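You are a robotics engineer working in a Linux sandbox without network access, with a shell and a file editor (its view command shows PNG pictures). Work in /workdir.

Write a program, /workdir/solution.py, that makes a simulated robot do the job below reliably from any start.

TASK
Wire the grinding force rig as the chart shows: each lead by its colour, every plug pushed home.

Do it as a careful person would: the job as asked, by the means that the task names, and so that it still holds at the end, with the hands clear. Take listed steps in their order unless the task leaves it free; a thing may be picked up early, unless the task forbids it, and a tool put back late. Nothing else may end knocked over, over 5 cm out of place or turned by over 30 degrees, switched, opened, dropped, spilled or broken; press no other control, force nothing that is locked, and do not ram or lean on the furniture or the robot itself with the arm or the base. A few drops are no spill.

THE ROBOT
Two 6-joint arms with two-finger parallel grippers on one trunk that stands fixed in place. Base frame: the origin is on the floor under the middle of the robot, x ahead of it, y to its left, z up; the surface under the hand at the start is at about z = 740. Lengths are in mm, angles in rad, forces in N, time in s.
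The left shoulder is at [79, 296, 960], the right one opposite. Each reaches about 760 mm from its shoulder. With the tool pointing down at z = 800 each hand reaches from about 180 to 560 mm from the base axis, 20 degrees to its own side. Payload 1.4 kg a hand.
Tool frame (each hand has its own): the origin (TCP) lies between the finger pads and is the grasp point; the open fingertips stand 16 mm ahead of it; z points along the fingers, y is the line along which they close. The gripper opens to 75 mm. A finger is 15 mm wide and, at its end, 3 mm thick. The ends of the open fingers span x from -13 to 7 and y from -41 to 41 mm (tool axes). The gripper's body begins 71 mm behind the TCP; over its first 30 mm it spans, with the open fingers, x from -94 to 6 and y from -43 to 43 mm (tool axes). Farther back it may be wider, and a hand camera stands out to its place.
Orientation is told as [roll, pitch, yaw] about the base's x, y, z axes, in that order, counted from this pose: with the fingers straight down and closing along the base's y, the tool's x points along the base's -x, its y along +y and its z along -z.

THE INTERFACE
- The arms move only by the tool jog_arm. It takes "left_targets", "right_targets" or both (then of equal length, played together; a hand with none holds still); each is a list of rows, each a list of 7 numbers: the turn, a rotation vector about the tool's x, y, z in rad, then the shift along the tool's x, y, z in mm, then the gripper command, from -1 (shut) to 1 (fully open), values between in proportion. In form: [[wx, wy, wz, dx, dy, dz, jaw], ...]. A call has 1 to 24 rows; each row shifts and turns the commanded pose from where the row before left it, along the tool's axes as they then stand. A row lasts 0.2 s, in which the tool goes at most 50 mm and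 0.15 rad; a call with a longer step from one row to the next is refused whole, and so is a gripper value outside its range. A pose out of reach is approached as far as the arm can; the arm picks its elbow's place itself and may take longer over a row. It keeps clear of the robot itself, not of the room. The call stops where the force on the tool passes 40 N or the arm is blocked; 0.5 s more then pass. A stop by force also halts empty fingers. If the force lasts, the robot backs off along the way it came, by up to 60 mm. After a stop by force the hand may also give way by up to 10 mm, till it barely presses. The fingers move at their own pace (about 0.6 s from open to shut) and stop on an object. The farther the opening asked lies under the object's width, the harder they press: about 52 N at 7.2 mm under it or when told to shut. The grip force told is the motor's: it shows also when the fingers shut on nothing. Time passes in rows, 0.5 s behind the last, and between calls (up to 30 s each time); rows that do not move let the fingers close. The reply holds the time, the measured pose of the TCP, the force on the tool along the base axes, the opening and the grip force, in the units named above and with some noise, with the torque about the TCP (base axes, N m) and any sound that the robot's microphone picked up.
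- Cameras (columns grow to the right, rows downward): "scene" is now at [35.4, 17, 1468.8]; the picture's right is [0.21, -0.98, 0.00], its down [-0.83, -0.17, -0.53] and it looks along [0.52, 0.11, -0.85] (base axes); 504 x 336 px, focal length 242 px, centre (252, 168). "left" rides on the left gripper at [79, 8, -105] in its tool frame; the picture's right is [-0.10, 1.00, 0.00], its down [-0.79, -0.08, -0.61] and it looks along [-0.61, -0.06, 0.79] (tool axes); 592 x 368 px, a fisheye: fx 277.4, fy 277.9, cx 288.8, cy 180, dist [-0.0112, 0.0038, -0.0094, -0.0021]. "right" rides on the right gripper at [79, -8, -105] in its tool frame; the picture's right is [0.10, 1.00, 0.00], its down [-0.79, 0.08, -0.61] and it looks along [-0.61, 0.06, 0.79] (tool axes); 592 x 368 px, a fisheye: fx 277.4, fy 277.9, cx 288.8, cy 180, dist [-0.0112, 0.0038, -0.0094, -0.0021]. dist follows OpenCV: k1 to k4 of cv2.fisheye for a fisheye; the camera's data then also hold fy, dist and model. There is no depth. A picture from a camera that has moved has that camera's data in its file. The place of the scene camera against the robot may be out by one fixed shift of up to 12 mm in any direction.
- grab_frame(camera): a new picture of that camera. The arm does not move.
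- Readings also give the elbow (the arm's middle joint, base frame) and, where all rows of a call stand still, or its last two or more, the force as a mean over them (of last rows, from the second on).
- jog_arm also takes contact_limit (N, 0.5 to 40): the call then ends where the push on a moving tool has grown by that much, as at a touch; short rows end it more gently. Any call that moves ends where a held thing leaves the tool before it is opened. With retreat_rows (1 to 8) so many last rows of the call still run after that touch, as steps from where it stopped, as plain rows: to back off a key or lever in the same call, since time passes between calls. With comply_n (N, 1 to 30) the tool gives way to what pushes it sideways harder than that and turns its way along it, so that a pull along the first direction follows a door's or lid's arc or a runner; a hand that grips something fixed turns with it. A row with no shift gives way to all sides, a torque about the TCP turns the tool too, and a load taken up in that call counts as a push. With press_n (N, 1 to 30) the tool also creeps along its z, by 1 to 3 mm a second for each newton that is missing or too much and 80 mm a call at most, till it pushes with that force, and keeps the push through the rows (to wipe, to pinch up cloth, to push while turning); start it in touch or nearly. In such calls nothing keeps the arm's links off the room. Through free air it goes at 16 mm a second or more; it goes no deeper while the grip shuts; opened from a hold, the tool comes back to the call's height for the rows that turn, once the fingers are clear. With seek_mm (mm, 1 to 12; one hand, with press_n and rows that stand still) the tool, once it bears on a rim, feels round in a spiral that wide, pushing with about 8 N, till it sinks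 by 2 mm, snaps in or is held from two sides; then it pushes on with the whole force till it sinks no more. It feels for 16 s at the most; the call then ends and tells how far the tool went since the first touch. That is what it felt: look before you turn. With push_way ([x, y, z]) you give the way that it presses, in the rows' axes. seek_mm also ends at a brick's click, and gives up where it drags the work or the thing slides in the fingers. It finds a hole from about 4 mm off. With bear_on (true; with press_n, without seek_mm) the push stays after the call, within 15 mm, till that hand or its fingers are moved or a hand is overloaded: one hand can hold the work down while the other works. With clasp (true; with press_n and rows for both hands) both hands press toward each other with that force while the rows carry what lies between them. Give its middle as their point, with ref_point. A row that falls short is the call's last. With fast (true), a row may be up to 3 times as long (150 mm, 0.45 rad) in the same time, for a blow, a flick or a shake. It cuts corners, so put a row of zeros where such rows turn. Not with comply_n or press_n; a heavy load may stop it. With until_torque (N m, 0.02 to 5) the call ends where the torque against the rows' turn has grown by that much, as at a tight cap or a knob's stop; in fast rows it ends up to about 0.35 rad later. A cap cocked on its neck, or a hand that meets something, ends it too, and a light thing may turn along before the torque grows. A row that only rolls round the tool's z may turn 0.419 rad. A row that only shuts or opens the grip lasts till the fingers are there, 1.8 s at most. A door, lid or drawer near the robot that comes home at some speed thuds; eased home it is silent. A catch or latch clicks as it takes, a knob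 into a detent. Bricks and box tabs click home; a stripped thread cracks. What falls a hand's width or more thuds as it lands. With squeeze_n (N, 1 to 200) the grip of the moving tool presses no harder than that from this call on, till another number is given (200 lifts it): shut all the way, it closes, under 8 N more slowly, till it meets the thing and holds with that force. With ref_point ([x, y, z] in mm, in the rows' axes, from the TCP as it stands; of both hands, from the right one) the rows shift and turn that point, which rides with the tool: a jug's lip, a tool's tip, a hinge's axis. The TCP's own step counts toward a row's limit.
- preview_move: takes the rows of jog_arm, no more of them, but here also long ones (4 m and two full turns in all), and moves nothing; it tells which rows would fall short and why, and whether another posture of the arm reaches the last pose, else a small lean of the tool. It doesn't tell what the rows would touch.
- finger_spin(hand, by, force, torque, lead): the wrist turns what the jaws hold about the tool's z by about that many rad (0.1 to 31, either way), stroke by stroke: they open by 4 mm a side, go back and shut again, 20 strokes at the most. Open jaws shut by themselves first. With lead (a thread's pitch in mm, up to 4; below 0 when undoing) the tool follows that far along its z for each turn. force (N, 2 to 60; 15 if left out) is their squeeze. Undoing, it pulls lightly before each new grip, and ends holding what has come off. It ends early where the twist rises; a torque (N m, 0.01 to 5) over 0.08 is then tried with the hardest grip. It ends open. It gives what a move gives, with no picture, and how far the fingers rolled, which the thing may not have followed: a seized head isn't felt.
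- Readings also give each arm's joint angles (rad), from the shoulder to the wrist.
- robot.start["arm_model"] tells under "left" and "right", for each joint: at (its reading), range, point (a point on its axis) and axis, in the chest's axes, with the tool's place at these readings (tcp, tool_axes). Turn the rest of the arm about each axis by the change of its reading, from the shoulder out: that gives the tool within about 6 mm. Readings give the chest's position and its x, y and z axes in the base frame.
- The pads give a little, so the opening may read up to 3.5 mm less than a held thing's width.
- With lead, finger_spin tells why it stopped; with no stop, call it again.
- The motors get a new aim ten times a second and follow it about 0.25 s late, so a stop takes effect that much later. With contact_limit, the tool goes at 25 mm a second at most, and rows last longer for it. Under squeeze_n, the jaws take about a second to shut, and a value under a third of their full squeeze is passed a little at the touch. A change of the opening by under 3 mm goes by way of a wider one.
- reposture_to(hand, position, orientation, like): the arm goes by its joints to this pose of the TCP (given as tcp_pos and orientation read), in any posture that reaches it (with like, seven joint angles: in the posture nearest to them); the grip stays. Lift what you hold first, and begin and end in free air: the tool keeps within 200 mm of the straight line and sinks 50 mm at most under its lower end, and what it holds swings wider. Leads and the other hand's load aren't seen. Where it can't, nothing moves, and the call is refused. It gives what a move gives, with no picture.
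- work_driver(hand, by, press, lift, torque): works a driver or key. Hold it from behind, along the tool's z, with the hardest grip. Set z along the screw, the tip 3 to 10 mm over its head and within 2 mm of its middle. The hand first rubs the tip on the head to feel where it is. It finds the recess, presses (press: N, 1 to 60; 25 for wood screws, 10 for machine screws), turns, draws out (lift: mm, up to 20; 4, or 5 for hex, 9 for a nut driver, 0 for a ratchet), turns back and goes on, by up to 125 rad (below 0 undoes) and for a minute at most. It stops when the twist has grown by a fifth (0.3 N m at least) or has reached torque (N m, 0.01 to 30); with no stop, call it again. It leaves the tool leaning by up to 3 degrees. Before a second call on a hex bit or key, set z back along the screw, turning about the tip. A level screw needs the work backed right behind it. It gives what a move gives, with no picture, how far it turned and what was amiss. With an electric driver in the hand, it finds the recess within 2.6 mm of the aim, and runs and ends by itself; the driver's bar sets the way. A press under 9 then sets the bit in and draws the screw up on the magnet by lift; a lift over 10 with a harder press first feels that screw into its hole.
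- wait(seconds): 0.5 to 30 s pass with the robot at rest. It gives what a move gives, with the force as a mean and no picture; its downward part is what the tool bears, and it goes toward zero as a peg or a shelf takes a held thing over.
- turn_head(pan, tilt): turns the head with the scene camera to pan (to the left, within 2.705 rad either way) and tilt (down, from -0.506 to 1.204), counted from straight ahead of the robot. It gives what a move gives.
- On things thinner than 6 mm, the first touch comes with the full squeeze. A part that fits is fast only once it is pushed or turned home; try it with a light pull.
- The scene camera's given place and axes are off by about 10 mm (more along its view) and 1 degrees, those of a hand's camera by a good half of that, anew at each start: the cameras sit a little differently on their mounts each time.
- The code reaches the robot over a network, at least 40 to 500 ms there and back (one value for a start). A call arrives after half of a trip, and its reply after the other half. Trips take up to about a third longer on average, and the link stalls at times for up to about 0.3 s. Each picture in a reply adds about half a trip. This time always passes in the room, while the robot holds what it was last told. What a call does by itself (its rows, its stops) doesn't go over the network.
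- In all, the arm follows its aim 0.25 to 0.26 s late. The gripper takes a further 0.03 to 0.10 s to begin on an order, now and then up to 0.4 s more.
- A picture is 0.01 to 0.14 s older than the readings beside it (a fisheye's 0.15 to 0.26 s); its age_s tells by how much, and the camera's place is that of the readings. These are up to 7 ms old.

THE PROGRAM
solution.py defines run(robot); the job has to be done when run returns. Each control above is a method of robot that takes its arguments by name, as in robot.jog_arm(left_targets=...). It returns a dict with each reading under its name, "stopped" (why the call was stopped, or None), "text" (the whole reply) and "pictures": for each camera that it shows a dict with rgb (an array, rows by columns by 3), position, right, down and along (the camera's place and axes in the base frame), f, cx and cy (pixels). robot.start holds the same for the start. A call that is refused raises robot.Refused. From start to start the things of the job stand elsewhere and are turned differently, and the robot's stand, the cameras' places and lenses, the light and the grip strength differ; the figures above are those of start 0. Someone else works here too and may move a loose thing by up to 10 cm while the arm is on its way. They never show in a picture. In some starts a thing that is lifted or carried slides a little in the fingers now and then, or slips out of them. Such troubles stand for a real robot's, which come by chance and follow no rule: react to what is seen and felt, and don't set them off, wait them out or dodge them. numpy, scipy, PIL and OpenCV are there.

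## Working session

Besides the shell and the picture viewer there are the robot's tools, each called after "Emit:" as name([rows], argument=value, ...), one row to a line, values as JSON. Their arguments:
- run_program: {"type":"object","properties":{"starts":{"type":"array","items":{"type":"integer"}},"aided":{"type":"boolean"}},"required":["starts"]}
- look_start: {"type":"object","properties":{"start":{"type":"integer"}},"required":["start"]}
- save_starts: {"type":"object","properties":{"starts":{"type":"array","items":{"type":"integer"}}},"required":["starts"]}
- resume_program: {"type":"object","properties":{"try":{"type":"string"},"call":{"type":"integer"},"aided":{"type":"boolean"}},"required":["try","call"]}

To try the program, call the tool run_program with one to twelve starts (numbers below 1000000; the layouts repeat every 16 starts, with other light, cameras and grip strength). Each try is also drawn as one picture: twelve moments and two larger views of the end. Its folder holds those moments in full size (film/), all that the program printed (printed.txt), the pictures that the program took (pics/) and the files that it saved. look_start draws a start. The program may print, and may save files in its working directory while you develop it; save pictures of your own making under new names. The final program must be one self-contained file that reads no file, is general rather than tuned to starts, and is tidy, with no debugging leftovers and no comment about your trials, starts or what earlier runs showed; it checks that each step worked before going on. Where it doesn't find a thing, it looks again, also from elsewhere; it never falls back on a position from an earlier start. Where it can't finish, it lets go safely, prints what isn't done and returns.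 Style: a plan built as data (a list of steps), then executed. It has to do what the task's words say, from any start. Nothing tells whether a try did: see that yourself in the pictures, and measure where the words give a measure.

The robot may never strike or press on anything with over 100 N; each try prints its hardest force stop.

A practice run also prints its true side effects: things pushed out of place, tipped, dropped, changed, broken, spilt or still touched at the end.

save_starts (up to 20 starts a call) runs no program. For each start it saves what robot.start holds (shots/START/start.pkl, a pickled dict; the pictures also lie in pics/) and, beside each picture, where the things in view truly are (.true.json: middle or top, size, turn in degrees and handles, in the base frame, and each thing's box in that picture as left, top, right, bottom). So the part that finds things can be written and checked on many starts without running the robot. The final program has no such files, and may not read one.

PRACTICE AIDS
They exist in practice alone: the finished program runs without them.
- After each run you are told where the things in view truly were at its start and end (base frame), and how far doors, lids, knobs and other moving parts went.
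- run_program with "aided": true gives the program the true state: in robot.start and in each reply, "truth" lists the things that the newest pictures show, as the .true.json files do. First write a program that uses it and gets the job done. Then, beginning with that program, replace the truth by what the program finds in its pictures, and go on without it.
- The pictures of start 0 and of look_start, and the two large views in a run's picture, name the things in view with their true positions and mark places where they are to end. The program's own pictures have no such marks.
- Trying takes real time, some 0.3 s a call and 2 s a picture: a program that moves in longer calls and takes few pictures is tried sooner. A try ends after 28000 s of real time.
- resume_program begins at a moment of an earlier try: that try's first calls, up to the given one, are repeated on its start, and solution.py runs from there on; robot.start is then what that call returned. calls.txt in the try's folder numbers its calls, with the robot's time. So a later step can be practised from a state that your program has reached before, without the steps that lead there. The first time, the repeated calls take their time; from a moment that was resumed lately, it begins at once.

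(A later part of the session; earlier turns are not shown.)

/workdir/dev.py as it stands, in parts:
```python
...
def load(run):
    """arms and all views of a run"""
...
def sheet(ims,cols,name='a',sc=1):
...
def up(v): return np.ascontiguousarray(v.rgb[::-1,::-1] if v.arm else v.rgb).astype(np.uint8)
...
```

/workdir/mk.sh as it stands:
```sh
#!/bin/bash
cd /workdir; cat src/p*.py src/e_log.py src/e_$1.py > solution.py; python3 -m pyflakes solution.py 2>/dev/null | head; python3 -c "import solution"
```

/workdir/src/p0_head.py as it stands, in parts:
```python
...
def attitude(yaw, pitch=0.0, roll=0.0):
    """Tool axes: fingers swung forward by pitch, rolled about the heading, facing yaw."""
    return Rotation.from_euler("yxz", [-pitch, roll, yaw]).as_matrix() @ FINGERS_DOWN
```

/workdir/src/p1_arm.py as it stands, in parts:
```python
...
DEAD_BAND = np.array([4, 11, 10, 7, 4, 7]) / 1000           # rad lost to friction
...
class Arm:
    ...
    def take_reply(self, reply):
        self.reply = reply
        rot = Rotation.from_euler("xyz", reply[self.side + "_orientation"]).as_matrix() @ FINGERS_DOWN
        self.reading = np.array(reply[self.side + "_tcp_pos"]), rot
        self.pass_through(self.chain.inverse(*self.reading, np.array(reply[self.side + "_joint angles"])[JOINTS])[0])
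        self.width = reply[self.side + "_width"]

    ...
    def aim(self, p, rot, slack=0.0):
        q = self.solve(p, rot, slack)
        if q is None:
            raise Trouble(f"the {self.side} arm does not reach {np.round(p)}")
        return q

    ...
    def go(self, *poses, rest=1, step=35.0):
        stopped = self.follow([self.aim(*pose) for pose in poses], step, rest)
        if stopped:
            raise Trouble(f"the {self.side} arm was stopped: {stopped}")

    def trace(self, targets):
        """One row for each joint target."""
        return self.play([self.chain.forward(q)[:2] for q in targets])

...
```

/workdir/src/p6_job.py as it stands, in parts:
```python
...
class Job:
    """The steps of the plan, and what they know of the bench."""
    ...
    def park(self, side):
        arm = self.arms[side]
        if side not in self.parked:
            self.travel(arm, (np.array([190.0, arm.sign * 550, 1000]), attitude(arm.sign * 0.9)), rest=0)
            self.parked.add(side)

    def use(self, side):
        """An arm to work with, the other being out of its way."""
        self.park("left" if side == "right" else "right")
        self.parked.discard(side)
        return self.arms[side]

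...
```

```bash
cd /workdir && cat src/p5_leads.py src/p6_job.py src/e_log.py src/e_try.py dev.py
```

```text
# ---------------------------------------------------------------- finding leads

COLOURS = ("red", "green", "blue", "white", "yellow")
BARREL_RADIUS, BARREL_HALF, PIN_TIP = 7.0, 15.0, 25.0  # a plug, from its barrel's middle
LYING_Z = TABLE + BARREL_RADIUS
BENCH_EDGE = 210.0

Plug = namedtuple("Plug", "centre yaw score")


def colour_share(rgb, colour):
    """From 0 to 1: how much of each pixel has this strong colour, whatever the light on it."""
    red, green, blue = np.moveaxis(rgb, -1, 0)
    excess, full = {
        "red": (red - np.maximum(1.5 * green - 0.5 * blue, blue), 0.62),
        "green": (green - np.maximum(red, blue), 0.42),
        "blue": (blue - np.maximum(red, green), 0.42),
        "yellow": (np.minimum(red, 1.3 * green) - blue - np.maximum(green - red, 0), 0.62),
    }[colour]
    return np.clip(excess / (rgb.max(-1) + 12) / full, 0, 1)


def cylinder(centre, axis, radius, start, end):
    """Points on both rims of a cylinder."""
    side = unit(np.cross(axis, UP + [0.01, 0, 0]))
    angles = np.linspace(0, 2 * np.pi, 20, endpoint=False)[:, None]
    rim = centre + radius * (np.cos(angles) * side + np.sin(angles) * np.cross(side, axis))
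    return np.vstack([rim + start * axis, rim + end * axis])


class Bench:
    """A hand camera's picture laid flat on the bench, as a map of each lead's colour."""

    def __init__(self, view, rig, middle, reach, step=1.0):
        self.view, self.step = view, step
        self.corner = np.array([middle[0] - reach, middle[1] - reach, LYING_Z])
        steps = np.arange(0, 2 * reach, step)
        points = plane_grid(self.corner, heading(0), heading(np.pi / 2), steps, steps)
        covered = cv2.dilate(np.maximum(rig.hidden(view), self.fingers()), np.ones((7, 7)))
        self.seen = view.shows(points) & (view.sample(points, covered) < 0.5) & (rig.distance(points) > 0)
        self.rgb = view.sample(points)
        self.maps = {colour: colour_share(self.rgb, colour) * self.seen for colour in COLOURS if colour != "white"}
        self.maps["white"] = self.white_share()

    def fingers(self):
        view = self.view
        mask = np.zeros(view.rgb.shape[:2], np.float32)
        place, axes = view.arm.camera_mount(view.arm.errors)
        for side in (-1, 1):
            for parts in (FINGER[:2], FINGER[1:]):
                points = np.array([[x, side * (view.opening / 2 + y), z] for z, front, thick in parts
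                                   for x in (5.5, front) for y in (0, thick)])
                cv2.fillConvexPoly(mask, cv2.convexHull(np.round(view.lens((points - place) @ axes)).astype(np.int32)), 1.0)
        return mask

    def white_share(self):
        """White is what is narrow and much lighter than the bench round it."""
        grey = self.rgb.min(-1) + 6
        if not self.seen.any():
            return grey * 0
        usual = np.median(grey[self.seen])
        size = int(22 / self.step) | 1
        bench = cv2.resize(np.where(self.seen, grey, usual), None, fx=0.5, fy=0.5, interpolation=cv2.INTER_AREA)
        bench = cv2.medianBlur(bench.clip(0, 255).astype(np.uint8), size)
        bench = np.maximum(cv2.resize(bench, grey.shape[::-1]), 0.4 * usual)
        return (np.clip((grey / bench - 1.12) / 0.45, 0, 1) * self.seen).astype(np.float32)

    def cells(self, points):
        return (points[..., :2] - self.corner[:2]) / self.step

    def at(self, image, points):
        """Values of a map at a two-dimensional array of points."""
        cells = self.cells(points).astype(np.float32)
        return cv2.remap(image.astype(np.float32), cells[..., 0], cells[..., 1], cv2.INTER_LINEAR)

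    def silhouette(self, centre, yaw):
        """Outlines, in cells, of the barrel and the boot of a plug that lies there."""
        place = self.view.place
        for shape in ((BARREL_RADIUS, -BARREL_HALF, BARREL_HALF), (3.5, -25, -BARREL_HALF)):
            rays = cylinder(centre, heading(yaw), *shape) - place
            yield self.cells(place + rays * (LYING_Z - place[2]) / rays[:, 2:])

    def fit_plug(self, colour, centre, yaw):
        """The plug whose outline fits best near this guess; its score tells how well."""
        half = int(56 / self.step)
        corner = np.round(self.cells(centre)).astype(int) - half
        shape = (2 * half + 1,) * 2
        columns, rows = np.meshgrid(*(np.arange(shape[0], dtype=np.float32) + np.float32(c) for c in corner))
        share, seen = (cv2.remap(image.astype(np.float32), columns, rows, cv2.INTER_NEAREST)
                       for image in (self.maps[colour], self.seen))
        gain = share - 0.1 - 0.4 * seen

        def mask(x):
            barrel, boot = self.silhouette(centre + [x[0], x[1], 0], yaw + x[2] / 20)
            return np.maximum(outline(barrel, corner, shape), outline(boot, corner, shape))

        x = minimize(lambda x: -(mask(x) * gain).sum(), np.zeros(3), method="Nelder-Mead",
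                     options={"initial_simplex": np.vstack([np.zeros(3), 3 * np.eye(3)]), "xatol": 0.1, "fatol": 1e9}).x
        inside = mask(x)
        rim = cv2.dilate(inside, np.ones((int(6 / self.step) * 2 + 1,) * 2)) - inside
        score = (inside * share).sum() / (inside.sum() + 1) - (rim * (share + 0.5 - 0.5 * seen)).sum() / (rim.sum() + 1)
        return Plug(centre + [x[0], x[1], 0], wrap(yaw + x[2] / 20), score)

    def clutter(self, colour, centre, yaw, opening, behind, ahead):
        """Area (mm2) of other leads in the patch that the fingers would sweep there."""
        along, across = np.arange(-behind, ahead + 1.0), np.arange(-opening / 2 - 5, opening / 2 + 5.1)
        points = plane_grid(centre, rightward(yaw), heading(yaw), across, along)
        others = np.max([self.at(self.maps[c], points) for c in COLOURS if c != colour], 0)
        others[(along > BARREL_HALF - 2)[:, None] & (abs(across) < 4)] = 0  # a pin shines white
        own = self.at(self.maps[colour], points) * (abs(across) > 11.5)
        return (np.maximum(others, own) > 0.5).sum()

    def plugs(self, colour):
        """The loose plugs of a colour, the clearest first."""
        share = self.maps[colour].astype(np.float32)
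        thick = cv2.GaussianBlur(share, (0, 0), 5.5 / self.step)
        spots = np.argwhere((thick > 0.42) & (thick == cv2.dilate(thick, np.ones((int(25 / self.step),) * 2))))
        yaws = np.linspace(-np.pi, np.pi, 36, endpoint=False)
        along, across = np.array([heading(y) for y in yaws]), np.array([rightward(y) for y in yaws])

        def mean(centre, forward, sideways):
            spokes = [along * f + across * s for f in forward for s in sideways]
            return self.at(share, centre + np.stack(spokes, 1)).mean(1)

        found = []
        for row, column in sorted(spots, key=lambda spot: -thick[tuple(spot)])[:6]:
            centre = self.corner + np.array([column, row, 0]) * self.step
            fits = (mean(centre, (-12, -6, 6, 12), (-3, 3)) + mean(centre, (-25, -30, -35, -40), (-1, 1))
                    - mean(centre, (32, 37, 42), (-1, 1)) - mean(centre, (-8, 0, 8), (-12, 12)))
            plug = self.fit_plug(colour, centre, yaws[fits.argmax()])
            if plug.score > 0.35 and plug.centre[0] > BENCH_EDGE and all(np.linalg.norm(plug.centre - other.centre) > 14 for other in found):
                found.append(plug)
        return sorted(found, key=lambda plug: -plug.score)


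# ---------------------------------------------------------------- the job

FINGERTIP = np.array([5.5, 0.0, 16.0])  # the fingers' rear corner, which is lowest when they are swung forward
PITCH = 0.65                            # swung this far, the fingers bring a plug home without meeting the panel
PLUG_WIDTH = 11.8                       # the opening read with a barrel in the fingers
DEPTH_HOME = 10.0

Grasp = namedtuple("Grasp", "yaw pitch roll opening")


class Hold(namedtuple("Hold", "centre pitch")):
    """A plug in the fingers: its barrel's middle in the tool frame, and the hand's pitch at which it is level."""

    @property
    def axis(self):
        return attitude(0, self.pitch)[0]

    @property
    def tip(self):
        return self.centre + PIN_TIP * self.axis

    def pose(self, tip, yaw, roll=0.0, nod=0.0):
        rot = attitude(yaw, self.pitch + nod, roll)
        return tip - rot @ self.tip, rot


def grasp_pose(spot, grasp, height=0.0):
    """The hand's pose with its fingertips this far over the bench, on either side of a spot."""
    rot = attitude(grasp.yaw, grasp.pitch, grasp.roll)
    upward = attitude(grasp.yaw, 0, grasp.roll) @ -UP
    lowest = TABLE + height + (grasp.opening / 2 + 2) * abs(np.sin(grasp.roll))
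    corner = spot - 6.5 * heading(grasp.yaw) + upward * (lowest - spot[2]) / upward[2]
    return corner - rot @ FINGERTIP, rot


class Job:
    """The steps of the plan, and what they know of the bench."""

    def __init__(self, robot):
        self.robot = robot
        self.arms = {side: Arm(robot, side) for side in ("left", "right")}
        self.rig = Rig()
        self.loose = {colour: [] for colour in COLOURS}
        self.parked = set()

    # ------------------------------------------------------------ getting about

    def clearance(self, poses, opening, hold=None):
        points = hand_points(opening)
        if hold:
            points = np.vstack([points, hold.tip, cylinder(hold.centre, hold.axis, BARREL_RADIUS, -15, 15)[::5]])
        return self.rig.distance(np.array([p + points @ rot.T for p, rot in poses])).min()

    def travel(self, arm, goal, hold=None, rest=1):
        """Go to a pose by the lowest way that keeps clear of the rig."""
        start = arm.pose
        opening = max(arm.opening, arm.width) if hold is None else PLUG_WIDTH
        needed = min(15.0, self.clearance([start, goal], opening, hold) - 3)
        best = None
        for back, height in ((0, 0), (0, 805), (40, 805), (80, 820), (0, 860), (60, 860), (0, 930), (80, 930)):
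            if height == 0 and np.linalg.norm(goal[0] - start[0]) > 70 and min(goal[0][2], start[0][2]) < 805:
                continue
            way = [(np.array([p[0] - back, p[1], max(p[2], height)]), rot) for p, rot in (start, goal)] + [goal]
            between = [(p0 + (p1 - p0) * k, turn(turn_between(rot0, rot1) * k) @ rot0)
                       for (p0, rot0), (p1, rot1) in zip([start] + way, way) for k in np.linspace(0.1, 1, 10)]
            room = self.clearance(between, opening, hold)
            if (best is None or room > best[0]) and all(arm.solve(*pose) is not None for pose in between[9::5]):
                best = room, way
                if room >= needed:
                    break
        if best is None or best[0] < min(needed, 3):
            raise Trouble(f"no clear way for the {arm.side} arm")
        way = [pose for pose, last in zip(best[1], [start] + best[1])
               if pose is goal or np.linalg.norm(pose[0] - last[0]) + 99 * np.linalg.norm(pose[1] - last[1]) > 4]
        arm.go(*way, rest=rest, step=25 if hold else 40)

    def park(self, side):
        arm = self.arms[side]
        if side not in self.parked:
            self.travel(arm, (np.array([190.0, arm.sign * 550, 1000]), attitude(arm.sign * 0.9)), rest=0)
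            self.parked.add(side)

    def use(self, side):
        """An arm to work with, the other being out of its way."""
        self.park("left" if side == "right" else "right")
        self.parked.discard(side)
        return self.arms[side]

    # ------------------------------------------------------------ looking

    def survey(self, side, devices):
        """Find these devices and calibrate the arm on their sockets."""
        arm, rig = self.use(side), self.rig
        arm.opening = 75.0
        views = []

        def look_from(pose):
            self.travel(arm, pose)
            views.append(arm.look())
            for seen in rig.sightings(views[-1]):
                if seen.device not in rig.poses:
                    rig.place_roughly(seen)

        def calibrate():
            sightings = [seen for view in views for seen in rig.sightings(view) if seen.device in rig.poses]
            found = sorted({seen.device for seen in sightings})
            return sightings, rig.calibrate(arm, sightings, find_fingertips(views), found)

        stands = [(360, 350, 930), (360, 100, 930), (400, 230, 910), (400, 0, 920), (400, 450, 910), (300, 230, 940)]
        for count, (x, y, z) in enumerate(stands):
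            if count < 2 or not set(devices) <= set(rig.poses):
                look_from((np.array([x, arm.sign * y, z], float), attitude(0, 0.6)))
        if not set(devices) <= set(rig.poses):
            raise Trouble("not found: " + ", ".join(sorted(set(devices) - set(rig.poses))))
        angles = ((0.65, 0.55, 0.45, -0.25), (0, 0.36, 0.75, 0), (-0.65, 0.5, 0.6, 0.25))
        for device in devices:
            calibrate()
            for swing, rise, pitch, roll in angles[::-arm.sign]:
                middle, yaw = on_front(rig.poses[device], 0.0), rig.poses[device][2] / 2
                rot = attitude(yaw + 1.25 * swing, pitch, roll)
                for distance in (250, 290, 340):
                    camera = middle + distance * (np.sin(rise) * UP - np.cos(rise) * heading(yaw + swing))
                    pose = camera - rot @ arm.mount[0], rot
                    if arm.solve(*pose) is not None and self.clearance([pose], 75) > 30:
                        look_from(pose)
                        break
        sightings, misfit = calibrate()
        if "heat probe" in devices:
            rig.face_probe([seen.view for seen in sightings if seen.device == "heat probe"])
        print(side, len(views), len(sightings), np.round(np.sort(misfit)[[len(misfit)//2,-3,-2,-1]], 2)) #D
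        self.robot.extra.append((side, arm.errors.copy(), {k: v.copy() for k, v in rig.poses.items()})) #D

    def look_down(self, arm, spot, reach=150.0, step=1.0):
        """Look at the bench round a spot from above, and note the plugs there."""
        arm.opening = 75.0
        bearing = np.arctan2(spot[1] - arm.chain.points[0, 1], spot[0] - arm.chain.points[0, 0])
        for height, pitch in ((225, 0.1), (225, 0.3), (265, 0.1), (265, 0.3), (225, 0.5), (265, 0.5), (300, 0.3)):
            yaw = 0.4 * bearing
            rot = attitude(yaw, pitch)
            camera = spot + height * (UP - heading(yaw) / np.tan(1.28 - pitch))
            pose = camera - rot @ arm.mount[0], rot
            if arm.solve(*pose) is not None and self.clearance([pose], 75) > 20:
                self.travel(arm, pose)
                break
        else:
            raise Trouble(f"the {arm.side} arm cannot look at {np.round(spot)}")
        view = arm.look()
        bench = Bench(view, self.rig, spot, reach, step)
        for colour, known in self.loose.items():
            found = [plug for plug in bench.plugs(colour)]
            for plug in known:
                in_sight = bench.at(bench.seen, plane_grid(plug.centre, heading(0), rightward(0), *[np.arange(-30, 31, 10)] * 2))
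                again = [other for other in found if np.linalg.norm(other.centre - plug.centre) < 45]
                if in_sight.mean() < 0.95 and all(other.score < plug.score for other in again):
                    found = [other for other in found if not any(other is o for o in again)] + [plug]
            self.loose[colour] = sorted(found, key=lambda plug: -plug.score)
        return bench

    def search(self, side):
        """Look over this arm's side of the bench for loose plugs."""
        arm = self.use(side)
        for y in (20, 250, 470):
            self.look_down(arm, np.array([340.0, arm.sign * y, LYING_Z]), 260.0, 1.5)
        print({c: [(p.centre[:2].round(), round(np.degrees(p.yaw)), round(float(p.score), 2)) for p in l] for c, l in self.loose.items()}) #D

    # ------------------------------------------------------------ taking a plug

    def choose_grasp(self, arm, bench, colour, plug):
        options = []
        for opening in (26, 23, 20):
            clutter = bench.clutter(colour, plug.centre, plug.yaw, opening, 21, 26)
            for roll in (0, 0.12, -0.12, 0.22, -0.22):
                grasp = Grasp(plug.yaw, PITCH, roll, opening)
                poses = [grasp_pose(plug.centre, grasp, height) for height in (0, 35)]
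                room = self.clearance(poses, opening)
                if room > 4 and all(arm.solve(*pose) is not None for pose in poses):
                    options.append((clutter + 40 * abs(roll) + (26 - opening) + 2 * max(0, 10 - room), clutter, grasp))
        print('   grasp', sorted(options)[:1]) #D
        return min(options)[2] if options else None

    def close_on(self, arm, spot, grasp):
        """Set the fingertips down on the bench on either side of a spot and shut them."""
        down = attitude(grasp.yaw, 0, grasp.roll) @ UP
        lead, sense = arm.settle(grasp_pose(spot, grasp, 19), down, FINGERTIP, 1.2)
        path = [arm.aim(*grasp_pose(spot, grasp, height), sense) + lead for height in (14, 9, 5, 2, 0)]
        arm.trace(path + [path[-1] + arm.lead_for(path[-1], -2.5 * UP, FINGERTIP)] * 2)
        print('   down', arm.where(FINGERTIP) - grasp_pose(spot, grasp)[0] - grasp_pose(spot, grasp)[1] @ FINGERTIP, arm.reply['stopped']) #D
        arm.set_opening(0.0)

    def take(self, arm, colour, plug, grasp):
        arm.opening = grasp.opening
        self.travel(arm, grasp_pose(plug.centre, grasp, 38))
        near = Bench(arm.look(), self.rig, plug.centre, 90.0, 0.7).fit_plug(colour, plug.centre, plug.yaw)
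        shift = near.centre - plug.centre
        along = shift @ heading(plug.yaw)
        print('   near', round(along, 1), round(shift @ rightward(plug.yaw), 1), round(np.degrees(wrap(near.yaw - plug.yaw)), 1), near.score) #D
        if near.score < 0.25 or np.linalg.norm(shift) > 9 or abs(wrap(near.yaw - plug.yaw)) > 0.2:
            raise Trouble(f"the {colour} plug is no longer where it was")
        spot = near.centre - 0.6 * along * heading(plug.yaw)
        grasp = grasp._replace(yaw=plug.yaw + wrap(near.yaw - plug.yaw) / 2)
        self.close_on(arm, spot, grasp)
        p, rot = arm.pose
        print('   width', arm.width) #D
        corner = p + rot @ FINGERTIP
        level = unit(rot.T @ heading(grasp.yaw) * [1, 0, 1])
        centre = rot.T @ (spot + (corner[2] + 0.5 - TABLE) * UP * (grasp.roll == 0) - p) * [1, 0, 1]
        hold = Hold(centre, np.arctan2(level[2], -level[0]))
        arm.go(grasp_pose(spot, grasp, 40), step=10)
        if abs(arm.width - PLUG_WIDTH) > 1.5:
            raise Trouble(f"the fingers missed the {colour} plug")
        arm.look()
        self.robot.extra.append(('hold', len(self.robot.log) - 1, colour, tuple(hold), arm.width)) #D
        return hold

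    # ------------------------------------------------------------ plugging in

    def aim_at(self, arm, hold, socket, roll):
        """Bring the plug before its socket and measure where that is, looking between the fingers."""
        device = socket[0]
        camera = arm.camera_mount(arm.errors)[0]
        for gap in (100, 45, 45, 45):
            point, yaw = self.rig.socket(socket)
            ring = hold.tip + gap * hold.axis
            aside = camera[1] * (1 - np.linalg.norm(ring - camera) / np.linalg.norm(hold.centre - camera))
            p, rot = hold.pose(point - gap * heading(yaw), yaw, roll)
            self.travel(arm, (p - aside * rot[:, 1] + (10 if gap > 50 else -5) * UP, rot), hold)
            if gap < 50:
                arm.settle((p - aside * rot[:, 1] - 5 * UP, rot), heading(yaw), hold.tip, 1.5)
            view = arm.look()
            self.robot.extra.append(('aim', len(self.robot.log) - 1, socket, gap, point, yaw)) #D
            rise = 0.0
            for seen in self.rig.sightings(view):
                if seen.device == device:
                    rise = self.rig.follow(seen)
                    print('   follow', seen.offsets, self.rig.socket(socket)[0] - point, round(rise, 2)) #D
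            now, yaw = self.rig.socket(socket)
            if gap < 50 and np.linalg.norm(now - point) < 3:
                ring = view.on_plane(ring_middle(view, now + rise * UP, yaw, 6.0), now, heading(yaw))
                print('   ring', ring - now, ring_score(*ring_colours(view, ring[None], yaw))) #D
                return ring, yaw
        raise Trouble(f"{socket} does not hold still")

    def push_home(self, arm, hold, point, yaw, roll):
        """Feed the pin in and rock the plug under a growing push; True once it snaps."""
        inward = heading(yaw)
        lead, sense = arm.settle(hold.pose(point - 4 * inward, yaw, roll), inward, hold.tip, 0.5)
        arm.look() #D

        def joints(depth, force, swing=0.0, nod=0.0):
            q = arm.aim(*hold.pose(point + depth * inward, yaw + swing, roll, nod), sense)
            return q + arm.lead_for(q, force * inward, hold.tip)

        def state(): #D
            d = arm.where(hold.tip) - point #D
            return np.array([d @ inward, d @ rightward(yaw), d[2]]), arm.reply['stopped'] or '', [l for l in arm.reply['text'].split('\n') if 'heard' in l], arm.width #D
        arm.trace([joints(depth, force) + lead for depth, force in ((-2.5, 0), (-1, 0), (0.5, 0), (2, 1), (3, 2), (3, 3))])
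        print('   in', *state()) #D
        rocking = ((0, 0), (1, 0), (0, 1), (-1, 0), (0, -1), (1, 0), (0, 0), (0, 0))
        for force in (6, 8.5, 10.5, 12):
            depth = (arm.where(hold.tip) - point) @ inward
            if depth > DEPTH_HOME + 8:
                break
            arm.trace([joints(min(depth + 1, DEPTH_HOME), force, 0.07 * swing, 0.06 * nod) for swing, nod in rocking])
            print('   push', force, *state()) #D
            if "snap" in arm.reply["text"]:
                break
        snapped = "snap" in arm.reply["text"]
        depth = (arm.where(hold.tip) - point) @ inward
        arm.trace([joints(depth - 2, force) for force in (5, 2, 0, 0)])
        print('   rest', *state()) #D
        arm.look() #D
        if not snapped:
            arm.trace([joints(depth - 2 - 2 * k, -2, 0.05 * swing, 0.05 * nod) for k, (swing, nod) in enumerate(rocking)])
            print('   out', *state()) #D
        return snapped

    def plug_in(self, arm, hold, colour, socket):
        point, yaw = self.rig.socket(socket)
        roll = max((0, 0.15, -0.15, 0.3, -0.3), key=lambda roll: min(8, self.clearance(
            [hold.pose(point + depth * heading(yaw), yaw, roll) for depth in (-60, -25, 10)], 24)) - abs(roll))
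        for aside, above in ((0, 0), (0, 0), (0, 2.5), (0, -2.5)):
            point, yaw = self.aim_at(arm, hold, socket, roll)
            if self.push_home(arm, hold, point + aside * rightward(yaw) + above * UP, yaw, roll):
                break
        else:
            raise Trouble(f"the {colour} plug does not go into {socket}")
        self.rig.plugged[socket] = colour
        arm.set_opening(24.0)
        p, rot = arm.pose
        arm.go((p + 25 * UP - 4 * heading(yaw), rot), (p + 55 * UP - 30 * heading(yaw), rot), step=15)
        arm.look()
        self.robot.extra.append(('home', len(self.robot.log) - 1, socket, colour, point, yaw)) #D

    def connect(self, side, colour, socket, end):
        arm = self.use(side)
        free = 2 - list(self.rig.plugged.values()).count(colour)
        guess = max(self.loose[colour][:free], key=lambda plug: end * plug.centre[1])
        bench = self.look_down(arm, guess.centre)
        plug = min(bench.plugs(colour), key=lambda plug: np.linalg.norm(plug.centre - guess.centre))
        print(colour, socket, plug.centre, round(np.degrees(plug.yaw)), plug.score, 'call', self.robot.n) #D
        grasp = self.choose_grasp(arm, bench, colour, plug)
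        if grasp is None:
            raise Trouble("no grasp")
        hold = self.take(arm, colour, plug, grasp)
        self.loose[colour] = [other for other in self.loose[colour] if np.linalg.norm(other.centre - plug.centre) > 30]
        self.plug_in(arm, hold, colour, socket)

import pickle, traceback
np.set_printoptions(precision=2,suppress=True,linewidth=200)
class Logged:
    def __init__(s,robot): s._r=robot; s.log=[]; s.extra=[]; s.n=0
    def __getattr__(s,k): return getattr(s._r,k)
    def grab_frame(s,camera):
        r=s._r.grab_frame(camera=camera); s.n+=1
        import inspect
        s.log.append([camera,r.get('truth'),'/'.join(f.function for f in inspect.stack()[2:4])]); return r
    def jog_arm(s,**k): s.n+=1; return s._r.jog_arm(**k)
    def turn_head(s,**k): s.n+=1; return s._r.turn_head(**k)
    def save(s):
        pickle.dump((s.log,{k:v for k,v in s._r.start.items() if k!='pictures'}),open('log.pkl','wb')); pickle.dump(s.extra,open('extra.pkl','wb'))
def run(robot):
    import sys,io
    out=sys.stdout;sys.stdout=open('trace.txt','w')
    robot=Logged(robot); job=Job(robot)
    try:
        job.park('left');job.park('right')
        P,A,L,H=RIG
        for side,devs,leads in(('left',[P,A],[('red',(P,'X'),(A,'B')),('green',(P,'Y'),(A,'C')),('blue',(P,'Z'),(A,'A'))]),('right',[H,L,A],[('white',(A,'OUT'),(L,'FORCE')),('yellow',(L,'HEAT'),(H,'OUT'))])):
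            job.survey(side,devs);job.search(side)
            for c,a,b in leads:
                for sk,end in((a,1),(b,-1)):
                    try: job.connect(side,c,sk,end)
                    except (Trouble,ValueError) as e:
                        print('TROUBLE',e);print('TROUBLE',c,sk,e,file=out);arm=job.arms[side];arm.set_opening(30);p,r=arm.pose;arm.go((p+[-30,0,50],r))
            job.park(side)
    except Exception: traceback.print_exc()
    print(len(job.rig.plugged),'plugged',file=out)
    sys.stdout.close();sys.stdout=out
    robot.save()
import sys,glob,json,pickle,os,re,time
sys.path.insert(0,'/workdir')
os.environ['OMP_NUM_THREADS']='1';os.environ['OPENBLAS_NUM_THREADS']='1'
import numpy as np,cv2
np.set_printoptions(precision=2,suppress=True,linewidth=200)
for _f in sorted(glob.glob('/workdir/src/p*.py')): exec(compile(open(_f).read(),_f,'exec'))
def loadpic(f):
    p=json.load(open(f[:-4]+'.json')); p['rgb']=cv2.imread(f)[:,:,::-1].copy()
    for k in('position','right','down','along'): p[k]=np.array(p[k])
    return p
class Fake: pass
def load(run):
    """arms and all views of a run"""
    d=f'/workdir/runs/{run}'
    log,st=pickle.load(open(d+'/log.pkl','rb'))
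    st=dict(st); st['pictures']={c:loadpic(f'{d}/pics/000_{c}.png') for c in('left','right','scene')}
    rb=Fake(); rb.start=st; arms={s:Arm(rb,s) for s in('left','right')}
    fs=[f for f in sorted(glob.glob(d+'/pics/*.png'),key=lambda f:int(os.path.basename(f).split('_')[0])) if not os.path.basename(f).startswith('000_')]
    views=[]
    for f,l in zip(fs,log):
        p=loadpic(f); c=l[0]
        if c=='scene': v=View(p)
        else:
            a=arms[c]; rot=camera_axes(p)@a.mount[1].T
            a.pass_through(a.chain.inverse(p['position']-rot@a.mount[0],rot,a.chain.home)[0]); v=View(p,a,a.q,a.slack)
        v.tag=l[2]; v.truth=l[1]; v.file=f; v.cam=c; views.append(v)
    return arms,views
def sheet(ims,cols,name='a',sc=1):
    H=max(i.shape[0] for i in ims);W=max(i.shape[1] for i in ims);o=[]
    for i in ims:
        i=np.clip(i,0,255).astype(np.uint8)
        if i.ndim==2: i=np.dstack([i]*3)
        t=np.zeros((H,W,3),np.uint8); t[:i.shape[0],:i.shape[1]]=i; o.append(t)
    while len(o)%cols: o.append(o[0]*0)
    m=np.vstack([np.hstack(o[i:i+cols]) for i in range(0,len(o),cols)])
    if sc!=1: m=cv2.resize(m,None,fx=sc,fy=sc,interpolation=cv2.INTER_AREA if sc<1 else cv2.INTER_CUBIC)
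    cv2.imwrite(f'/workdir/v/{name}.png',m[:,:,::-1])
def up(v): return np.ascontiguousarray(v.rgb[::-1,::-1] if v.arm else v.rgb).astype(np.uint8)
def txt(im,s,xy=(2,12),c=(255,255,0),sz=.4): cv2.putText(im,str(s),(int(xy[0]),int(xy[1])),0,sz,c,1,cv2.LINE_AA); return im

def recal(run):
    """arms calibrated offline from the survey views of a run"""
    arms,V=load(run); ex=[e for e in pickle.load(open(f'/workdir/runs/{run}/extra.pkl','rb')) if e[0] in arms]; rig=Rig(); rig.poses={k:v.copy() for k,v in ex[-1][2].items()}
    for side,_,P in ex:
        a=arms[side]; vs=[v for v in V if v.cam==side and 'look_from' in v.tag]
        for _ in range(2):
            S=[x for v in vs for x in rig.sightings(v) if x.device in rig.poses]
            m=rig.calibrate(a,S,find_fingertips(vs),sorted({x.device for x in S}))
    for v in V: v.update()
    return arms,V,rig
def truth(s):
    T={}
    for f in glob.glob(f'/workdir/shots/{s%16}/pics/*.true.json'):
        for t in json.load(open(f))['things']: T[(t['name'],tuple(t['centre']))]=t
    return list(T.values())
```

```bash
cd /workdir && cat runs/022_start1/calls.txt | tail -42 | cut -c1-220; python -c "
from dev import *
arms,V=load('022_start1')
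sheet([up(v) for v in V[-6:]],2)
print([v.file[-14:] for v in V[-6:]])
"
```

```text
11 18.1 s jog_arm
12 18.1 s grab_frame
13 22.2 s jog_arm
14 22.3 s grab_frame
15 24.8 s jog_arm
16 24.8 s grab_frame
17 27.3 s jog_arm
18 27.4 s grab_frame
19 31.2 s jog_arm
20 31.3 s grab_frame
21 33.8 s jog_arm
22 33.9 s grab_frame
23 36.2 s jog_arm
24 36.3 s grab_frame
25 38.0 s jog_arm
26 38.1 s grab_frame
27 41.5 s jog_arm
28 41.5 s grab_frame
29 42.4 s jog_arm
30 44.1 s jog_arm
31 45.9 s jog_arm
32 47.9 s jog_arm
33 49.0 s jog_arm
34 51.0 s jog_arm
35 51.0 s grab_frame
36 54.9 s jog_arm
37 54.9 s grab_frame
38 56.6 s jog_arm
39 57.4 s jog_arm
40 59.1 s jog_arm
41 59.2 s grab_frame
42 60.2 s jog_arm
43 62.0 s jog_arm
44 63.8 s jog_arm
45 65.5 s jog_arm
46 67.3 s jog_arm
47 67.3 s grab_frame
48 69.1 s jog_arm
49 71.3 s jog_arm
50 73.5 s jog_arm
51 75.7 s jog_arm
52 77.8 s jog_arm
['s/032_left.png', 's/035_left.png', 's/043_left.png', 's/046_left.png', 's/050_left.png', 's/058_left.png']
```

View /workdir/v/a.png

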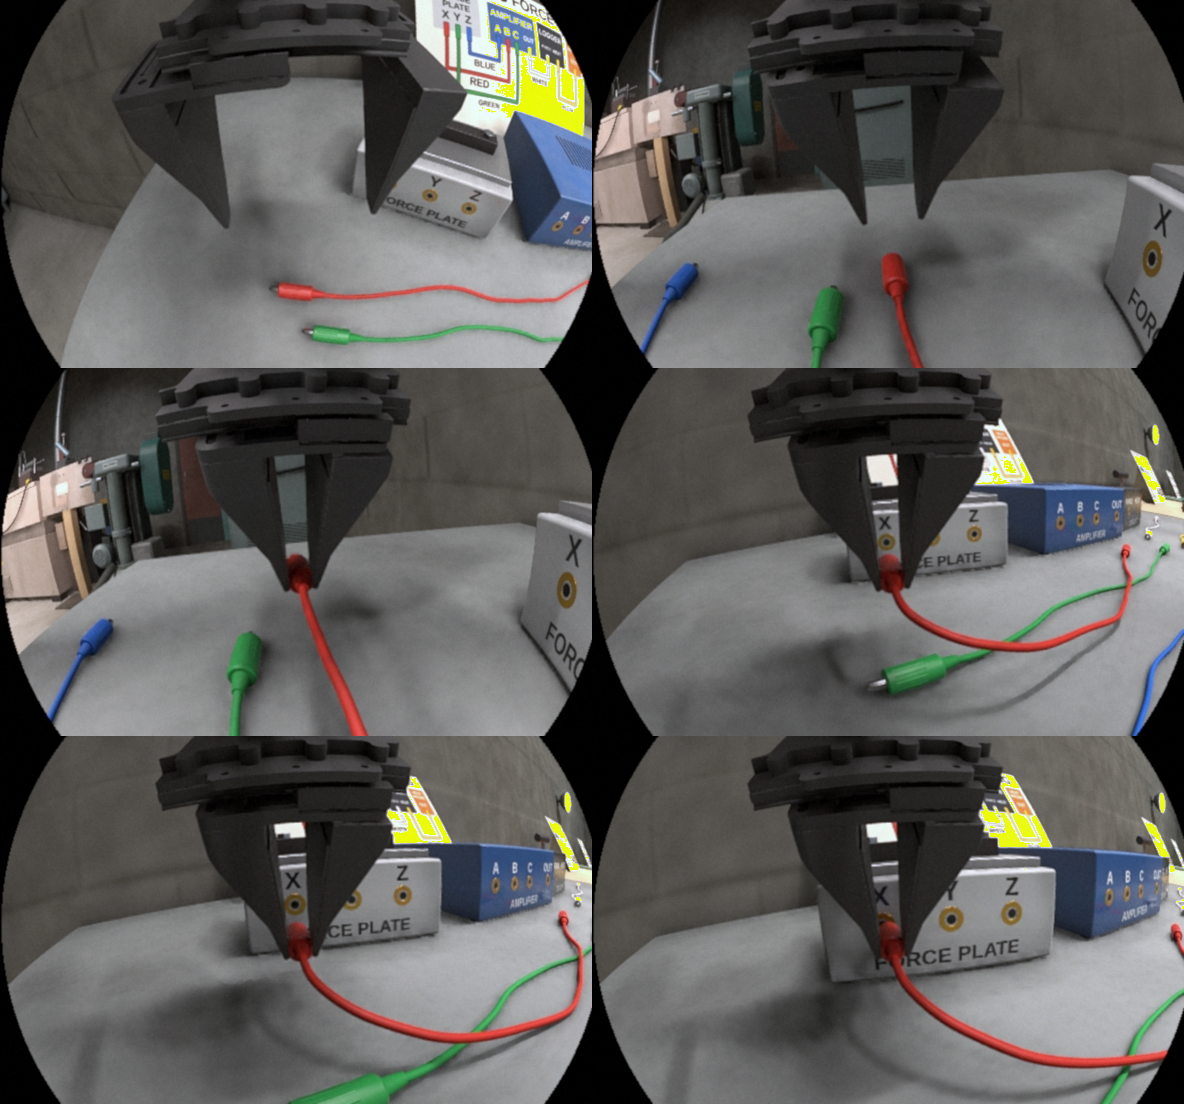

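```bash
cd /workdir && ls -lt old | head -30; ls runs | tr '\n' ' '; grep -l -i "dither\|settle" old/* | head; sed -i 's/return np.ascontiguousarray(v.rgb\[::-1,::-1\] if v.arm else v.rgb).astype(np.uint8)/return np.ascontiguousarray((v.rgb[::-1,::-1] if v.arm else v.rgb).clip(0,255)).astype(np.uint8)/' dev.py
```

```text
total 36
-rw-r--r-- 1 agent agent  333 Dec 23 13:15 e.py
-rw-r--r-- 1 agent agent  598 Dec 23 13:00 t2.py
-rw-r--r-- 1 agent agent 2047 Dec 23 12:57 lib0.py
-rw-r--r-- 1 agent agent 2361 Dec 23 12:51 lib1.py
-rw-r--r-- 1 agent agent 1221 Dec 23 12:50 t.py
-rw-r--r-- 1 agent agent 1689 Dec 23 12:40 b0.py
-rw-r--r-- 1 agent agent 1859 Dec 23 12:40 d0.py
-rw-r--r-- 1 agent agent 1470 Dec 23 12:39 c0.py
-rw-r--r-- 1 agent agent 1364 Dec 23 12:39 k0.py
002_start0 003_start0 004_start0 005_start0 006_start0 007_start0 008_start0 009_start0 010_start0 011_start0 012_start0 013_start0 014_start0 015_start0 016_start1 016_start2 016_start3 016_start4 016_start5 016_start6 016_start7 016_start8 018_start0 018_start1 018_start2 018_start3 018_start4 018_start5 018_start6 018_start7 019_start8 019_start9 020_start8 021_start0 021_start10 021_start12 021_start14 021_start15 021_start4 021_start6 022_start1 old/lib1.py
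```

```bash
cd /workdir && cat old/lib1.py; tail -60 runs/015_start0/solution.py; cat runs/015_start0/printed.txt | head -60
```

```text
OFF={'left':np.array([-10.93,22.24,8.27,-20.03,-36.92,46.99])/1000,'right':np.array([-6.04,29.65,8.75,-28.25,-29.63,-28.23])/1000}
DB=np.array([4,11,10,7,4,7])/1000
def rot(yaw,pitch,roll=0): return Rot.from_euler('xyz',[roll,-pitch,yaw]).as_matrix()@R0
class Y(X):
    def __init__(s,robot,st=None):
        X.__init__(s,robot); s.K={h:Kin(st or robot.start,h) for h in('left','right')}
    def q(s,h): return s.K[h].ik(*s.pose(h),np.array(s.last[h+'_joint angles'])[J])
    def true(s,h): return s.K[h].fk(s.q(h)+OFF[h])[:2]
    def aim(s,h,p,R): return s.K[h].ik(np.array(p,float),R,s.q(h)+OFF[h])-OFF[h]
    def tgo(s,h,p,R,**k):
        a,B,_=s.K[h].fk(s.aim(h,p,R)); return s.go(h,a,B,**k)
    def fine(s,h,p,R,n=3):
        qt=s.aim(h,p,R)
        for i in range(n):
            q=s.q(h); qc=s.K[h].ik(*s.cmd[h],q); e=qt-q
            lead=(qc-q)*np.sign(e)
            c=np.where(abs(e)<0.0007,qc,qt+np.sign(e)*np.maximum(lead,DB*0.7))
            a,B,_=s.K[h].fk(c); s.go(h,a,B,tag='fine')
            print('    joint err',(s.q(h)-qt)*1000,'pos',s.true(h)[0]-p)
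    def dither(s,h,p,R,A=1.5,N=10):
        qt=s.aim(h,p,R); p0,Ra=s.cmd[h]; rows=[]
        for i in range(N+1):
            a,B,_=s.K[h].fk(qt+DB*A*(1-i/N)*(-1)**i)
            rows.append(list(Rot.from_matrix(Ra.T@B).as_rotvec())+list(Ra.T@(a-p0))+[s.jaw[h]]); p0,Ra=a,B
        s.last=s.r.jog_arm(**{h+'_targets':rows}); s.cmd[h]=(p0,Ra); s.rep(h,'dither')
        if 0: print('    joint err',(s.q(h)-qt)*1000,'pos',s.true(h)[0]-p)
    def joints(s,h,qs,tag='',**k):
        p0,Ra=s.cmd[h]; rows=[]
        for q in qs:
            a,B,_=s.K[h].fk(q)
            rows.append(list(Rot.from_matrix(Ra.T@B).as_rotvec())+list(Ra.T@(a-p0))+[s.jaw[h]]); p0,Ra=a,B
        s.last=s.r.jog_arm(**{h+'_targets':rows},**k); s.cmd[h]=(p0,Ra); s.rep(h,tag)
    def tips(s,h,tip):
        p,R=s.true(h); return p+R@tip
    def push(s,h,qt,F,tip,n=5,tail=2):
        p,R,Jm=s.K[h].fk(qt+OFF[h]); w=np.r_[F,np.cross(R@tip,F)/1000]
        Jm[:3]/=1000
        qc=qt+Jm.T@w/KP; q0=s.K[h].ik(*s.cmd[h],qt)
        s.joints(h,[q0+(qc-q0)*(i+1)/n for i in range(n)]+[qc]*tail,'push')
        q=s.q(h); Jm=s.K[h].fk(q)[2];Jm[:3]/=1000
        tau=Jm.T@np.r_[s.last[h+'_force'],s.last[h+'_wrist_torque']]
        if 0: print('    tau',tau,'dq',(qc-q)*1000,'K',-tau/(qc-q))
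KP=np.array([80,80,80,10,10,10.])
    m=proj(pic,(P-pos)@R).astype(np.float32)
    return cv2.remap(pic['rgb'],m[...,0],m[...,1],cv2.INTER_CUBIC)
def face(c,yaw,depth):
    a=np.radians(yaw+90);n=np.array([np.cos(a),np.sin(a),0]);return np.r_[c,740]-n*depth/2,np.array([n[1],-n[0],0]),n
OFF={'left':np.array([-10.93,22.24,8.27,-20.03,-36.92,46.99])/1000,'right':np.array([-6.04,29.65,8.75,-28.25,-29.63,-28.23])/1000}
DB=np.array([4,11,10,7,4,7])/1000
def rot(yaw,pitch,roll=0): return Rot.from_euler('xyz',[roll,-pitch,yaw]).as_matrix()@R0
class Y(X):
    def __init__(s,robot,st=None):
        X.__init__(s,robot); s.K={h:Kin(st or robot.start,h) for h in('left','right')}
    def q(s,h): return s.K[h].ik(*s.pose(h),np.array(s.last[h+'_joint angles'])[J])
    def true(s,h): return s.K[h].fk(s.q(h)+OFF[h])[:2]
    def aim(s,h,p,R): return s.K[h].ik(np.array(p,float),R,s.q(h)+OFF[h])-OFF[h]
    def tgo(s,h,p,R,**k):
        a,B,_=s.K[h].fk(s.aim(h,p,R)); return s.go(h,a,B,**k)
    def fine(s,h,p,R,n=3):
        qt=s.aim(h,p,R)
        for i in range(n):
            q=s.q(h); qc=s.K[h].ik(*s.cmd[h],q); e=qt-q
            lead=(qc-q)*np.sign(e)
            c=np.where(abs(e)<0.0007,qc,qt+np.sign(e)*np.maximum(lead,DB*0.7))
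            a,B,_=s.K[h].fk(c); s.go(h,a,B,tag='fine')
            print('    joint err',(s.q(h)-qt)*1000,'pos',s.true(h)[0]-p)
    def dither(s,h,p,R,A=1.5,N=10):
        qt=s.aim(h,p,R); p0,Ra=s.cmd[h]; rows=[]
        for i in range(N+1):
            a,B,_=s.K[h].fk(qt+DB*A*(1-i/N)*(-1)**i)
            rows.append(list(Rot.from_matrix(Ra.T@B).as_rotvec())+list(Ra.T@(a-p0))+[s.jaw[h]]); p0,Ra=a,B
        s.last=s.r.jog_arm(**{h+'_targets':rows}); s.cmd[h]=(p0,Ra); s.rep(h,'dither')
        if 0: print('    joint err',(s.q(h)-qt)*1000,'pos',s.true(h)[0]-p)
    def joints(s,h,qs,tag='',**k):
        p0,Ra=s.cmd[h]; rows=[]
        for q in qs:
            a,B,_=s.K[h].fk(q)
            rows.append(list(Rot.from_matrix(Ra.T@B).as_rotvec())+list(Ra.T@(a-p0))+[s.jaw[h]]); p0,Ra=a,B
        s.last=s.r.jog_arm(**{h+'_targets':rows},**k); s.cmd[h]=(p0,Ra); s.rep(h,tag)
    def tips(s,h,tip):
        p,R=s.true(h); return p+R@tip
    def push(s,h,qt,F,tip,n=5,tail=2):
        p,R,Jm=s.K[h].fk(qt+OFF[h]); w=np.r_[F,np.cross(R@tip,F)/1000]
        Jm[:3]/=1000
        qc=qt+Jm.T@w/KP; q0=s.K[h].ik(*s.cmd[h],qt)
        s.joints(h,[q0+(qc-q0)*(i+1)/n for i in range(n)]+[qc]*tail,'push')
        q=s.q(h); Jm=s.K[h].fk(q)[2];Jm[:3]/=1000
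        tau=Jm.T@np.r_[s.last[h+'_force'],s.last[h+'_wrist_torque']]
        if 0: print('    tau',tau,'dq',(qc-q)*1000,'K',-tau/(qc-q))
KP=np.array([80,80,80,10,10,10.])
def run(robot):
    x=Y(robot);x.quiet=True
    P=0.65;tip=np.array([-5,0,16.])
    x.go('left',[300,400,1000],[0,0,0],jaw=-0.7)
    for h,c,yaw,dep,uu in(('right',[554,-262],-104,90,0),('right',[558,-77],-84,120,35),('left',[609,384],-95,110,45)):
        o,u,n=face(c,yaw,dep);S=o+u*uu+[0,0,33.4];R=rot(np.radians(yaw+90),P)
        x.tgo(h,S-n*60-R@tip+[0,0,40],R,jaw=-0.9);x.tgo(h,S-n*30-R@tip,R)
        x.tgo(h,S+n*25-R@tip,R,contact_limit=2.5,step=4);qt=x.q(h);p0=x.tips(h,tip);print(c,'touch',(p0-S)@n)
        for F in(2,4,6,7.5,9,10.5,12):
            x.push(h,qt,n*F,tip,2,1);d=(x.tips(h,tip)-p0)@n;print(F,round(d,1),x.last[h+'_force'],x.last['stopped'])
            if d>14 or x.last['stopped']:break
        if x.last['stopped']:x.cmd[h]=x.pose(h)
        x.push(h,qt,n*0,tip,4,0);x.tgo(h,S-n*80-R@tip+[0,0,60],R);x.snap(h,'a')
[554, -262] touch -8.308717960051565
2 1.6 [0.7, 1.4, 0.3] None
4 2.0 [-5.8, 1.3, -0.3] None
6 2.5 [-4.0, 1.6, 0.1] None
7.5 3.0 [-5.6, 1.5, -0.2] None
9 3.3 [-7.7, 2.1, -0.1] None
10.5 3.7 [-8.5, 2.2, -0.2] None
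12 4.1 [-10.2, 2.4, -0.6] None
[558, -77] touch -3.017454339878398
2 1.0 [-4.1, -0.9, 2.4] None
4 1.5 [-5.2, -1.7, 1.0] None
6 2.1 [-6.8, -1.3, 2.5] None
7.5 2.5 [-9.5, -1.1, 0.4] None
9 3.5 [-8.5, -1.5, 0.6] None
10.5 3.9 [-10.1, -0.7, -0.8] None
12 8.2 [-10.2, -1.2, -0.2] None
[609, 384] touch -3.032084302878571
2 0.8 [-3.9, 0.0, 0.1] None
4 1.5 [-3.9, 0.5, 0.2] None
6 2.0 [-6.1, 1.2, 0.2] None
7.5 2.4 [-6.1, 1.1, 0.3] None
9 2.8 [-7.3, 1.0, 0.2] None
10.5 3.0 [-10.6, 1.2, 1.1] None
12 3.5 [-11.3, 1.6, 0.7] None
```

```bash
cd /workdir && cat > src/e_id.py <<'EOF'
def run(robot):
    job=Job(robot); D=[]
    job.park('left');job.park('right')
    rng=np.random.default_rng(0)
    for side,pos,yaw in(('left',(480,420,880),0.2),('left',(470,90,880),-0.2),('right',(480,-250,880),-0.2)):
        arm=job.use(side); pose=(np.array(pos,float),attitude(yaw,0.65)); arm.go(pose); q0=arm.aim(*pose)
        def rec(tag,rows):
            arm.trace([q0+r for r in rows]); D.append((side,pos,tag,np.array(rows),arm.q-q0,arm.reply[side+'_force'],arm.reply['time']))
        for k in list(range(0,26,2))+list(range(24,-26,-2))+list(range(-24,26,2)): rec('stair',[np.full(6,k/1000)])
        for k in range(30): rec('rand',[rng.uniform(-.025,.025,6)])
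        for k in range(3):
            arm.take_reply(robot.wait(seconds=5)); D.append((side,pos,'wait',D[-1][3],arm.q-q0,arm.reply[side+'_force'],arm.reply['time']))
        for name,A,N,rep in(('d1',2.2,14,1),('d2',2.0,10,2),('d3',3.0,22,1)):
            for k in range(8):
                c=rng.uniform(-.015,.015,6)
                rec(name,[c+DEAD_BAND*A*(1-i/N)*(-1)**i for i in range(N) for _ in range(rep)]+[c])
    pickle.dump(D,open('id.pkl','wb'))
EOF
./mk.sh id
```

```text
(no output)
```

Emit:
run_program(starts=[1])

```text
start 1: the program crashed; ended at 161 s after 116 calls; force stops 0; side effects: none; picture: runs/023_start1/film.png
truly, at the start (base frame, mm): red lead middle [427.0, 315.0, 742.0]; red plug middle [432.0, 519.0, 746.0], turned -1.0 degrees; red plug middle [422.0, 110.0, 746.0], turned -1.0 degrees; green lead middle [379.0, 282.0, 742.0]; green plug middle [395.0, 486.0, 746.0], turned -4.0 degrees; green plug middle [364.0, 77.0, 746.0], turned -4.0 degrees; blue lead middle [292.0, 309.0, 742.0]; blue plug middle [285.0, 514.0, 746.0], turned 2.0 degrees; blue plug middle [299.0, 104.0, 746.0], turned 2.0 degrees; white lead middle [438.0, -154.0, 742.0]; white plug middle [418.0, -11.0, 746.0], turned 8.0 degrees; white plug middle [459.0, -298.0, 746.0], turned 8.0 degrees; yellow lead middle [345.0, -163.0, 742.0]; yellow plug middle [335.0, -19.0, 746.0], turned 4.0 degrees; yellow plug middle [355.0, -307.0, 746.0], turned 4.0 degrees; force plate middle [579.0, 374.0, 789.0], turned -110.0 degrees
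truly, at the end (base frame, mm): red lead middle [427.0, 315.0, 742.0]; red plug middle [432.0, 519.0, 746.0], turned -1.0 degrees; red plug middle [422.0, 110.0, 746.0], turned -1.0 degrees; green lead middle [379.0, 282.0, 742.0]; green plug middle [395.0, 486.0, 746.0], turned -4.0 degrees; green plug middle [364.0, 77.0, 746.0], turned -4.0 degrees; blue lead middle [292.0, 309.0, 742.0]; blue plug middle [285.0, 514.0, 746.0], turned 2.0 degrees; blue plug middle [299.0, 104.0, 746.0], turned 2.0 degrees; white lead middle [438.0, -154.0, 742.0]; white plug middle [418.0, -11.0, 746.0], turned 8.0 degrees; white plug middle [459.0, -298.0, 746.0], turned 8.0 degrees; yellow lead middle [345.0, -163.0, 742.0]; yellow plug middle [335.0, -19.0, 746.0], turned 4.0 degrees; yellow plug middle [355.0, -307.0, 746.0], turned 4.0 degrees; force plate middle [579.0, 374.0, 789.0], turned -110.0 degrees
Traceback (most recent call last):
  File "solution.py", line 1115, in run
    rec(name,[c+DEAD_BAND*A*(1-i/N)*(-1)**i for i in range(N) for _ in range(rep)]+[c])
    ~~~^^^^^^^^^^^^^^^^^^^^^^^^^^^^^^^^^^^^^^^^^^^^^^^^^^^^^^^^^^^^^^^^^^^^^^^^^^^^^^^^
  File "solution.py", line 1107, in rec
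    arm.trace([q0+r for r in rows]); D.append((side,pos,tag,np.array(rows),arm.q-q0,arm.reply[side+'_force'],arm.reply['time']))
    ~~~~~~~~~^^^^^^^^^^^^^^^^^^^^^^
  File "solution.py", line 242, in trace
    return self.play([self.chain.forward(q)[:2] for q in targets])
           ~~~~~~~~~^^^^^^^^^^^^^^^^^^^^^^^^^^^^^^^^^^^^^^^^^^^^^^
  File "solution.py", line 216, in play
    self.take_reply(self.robot.jog_arm(**{self.side + "_targets": rows[first:first + 24]}, **options))
                    ~~~~~~~~~~~~~~~~~~^^^^^^^^^^^^^^^^^^^^^^^^^^^^^^^^^^^^^^^^^^^^^^^^^^^^^^^^^^^^^^^
Refused: row 2 steps farther than a row can; nothing moved
```

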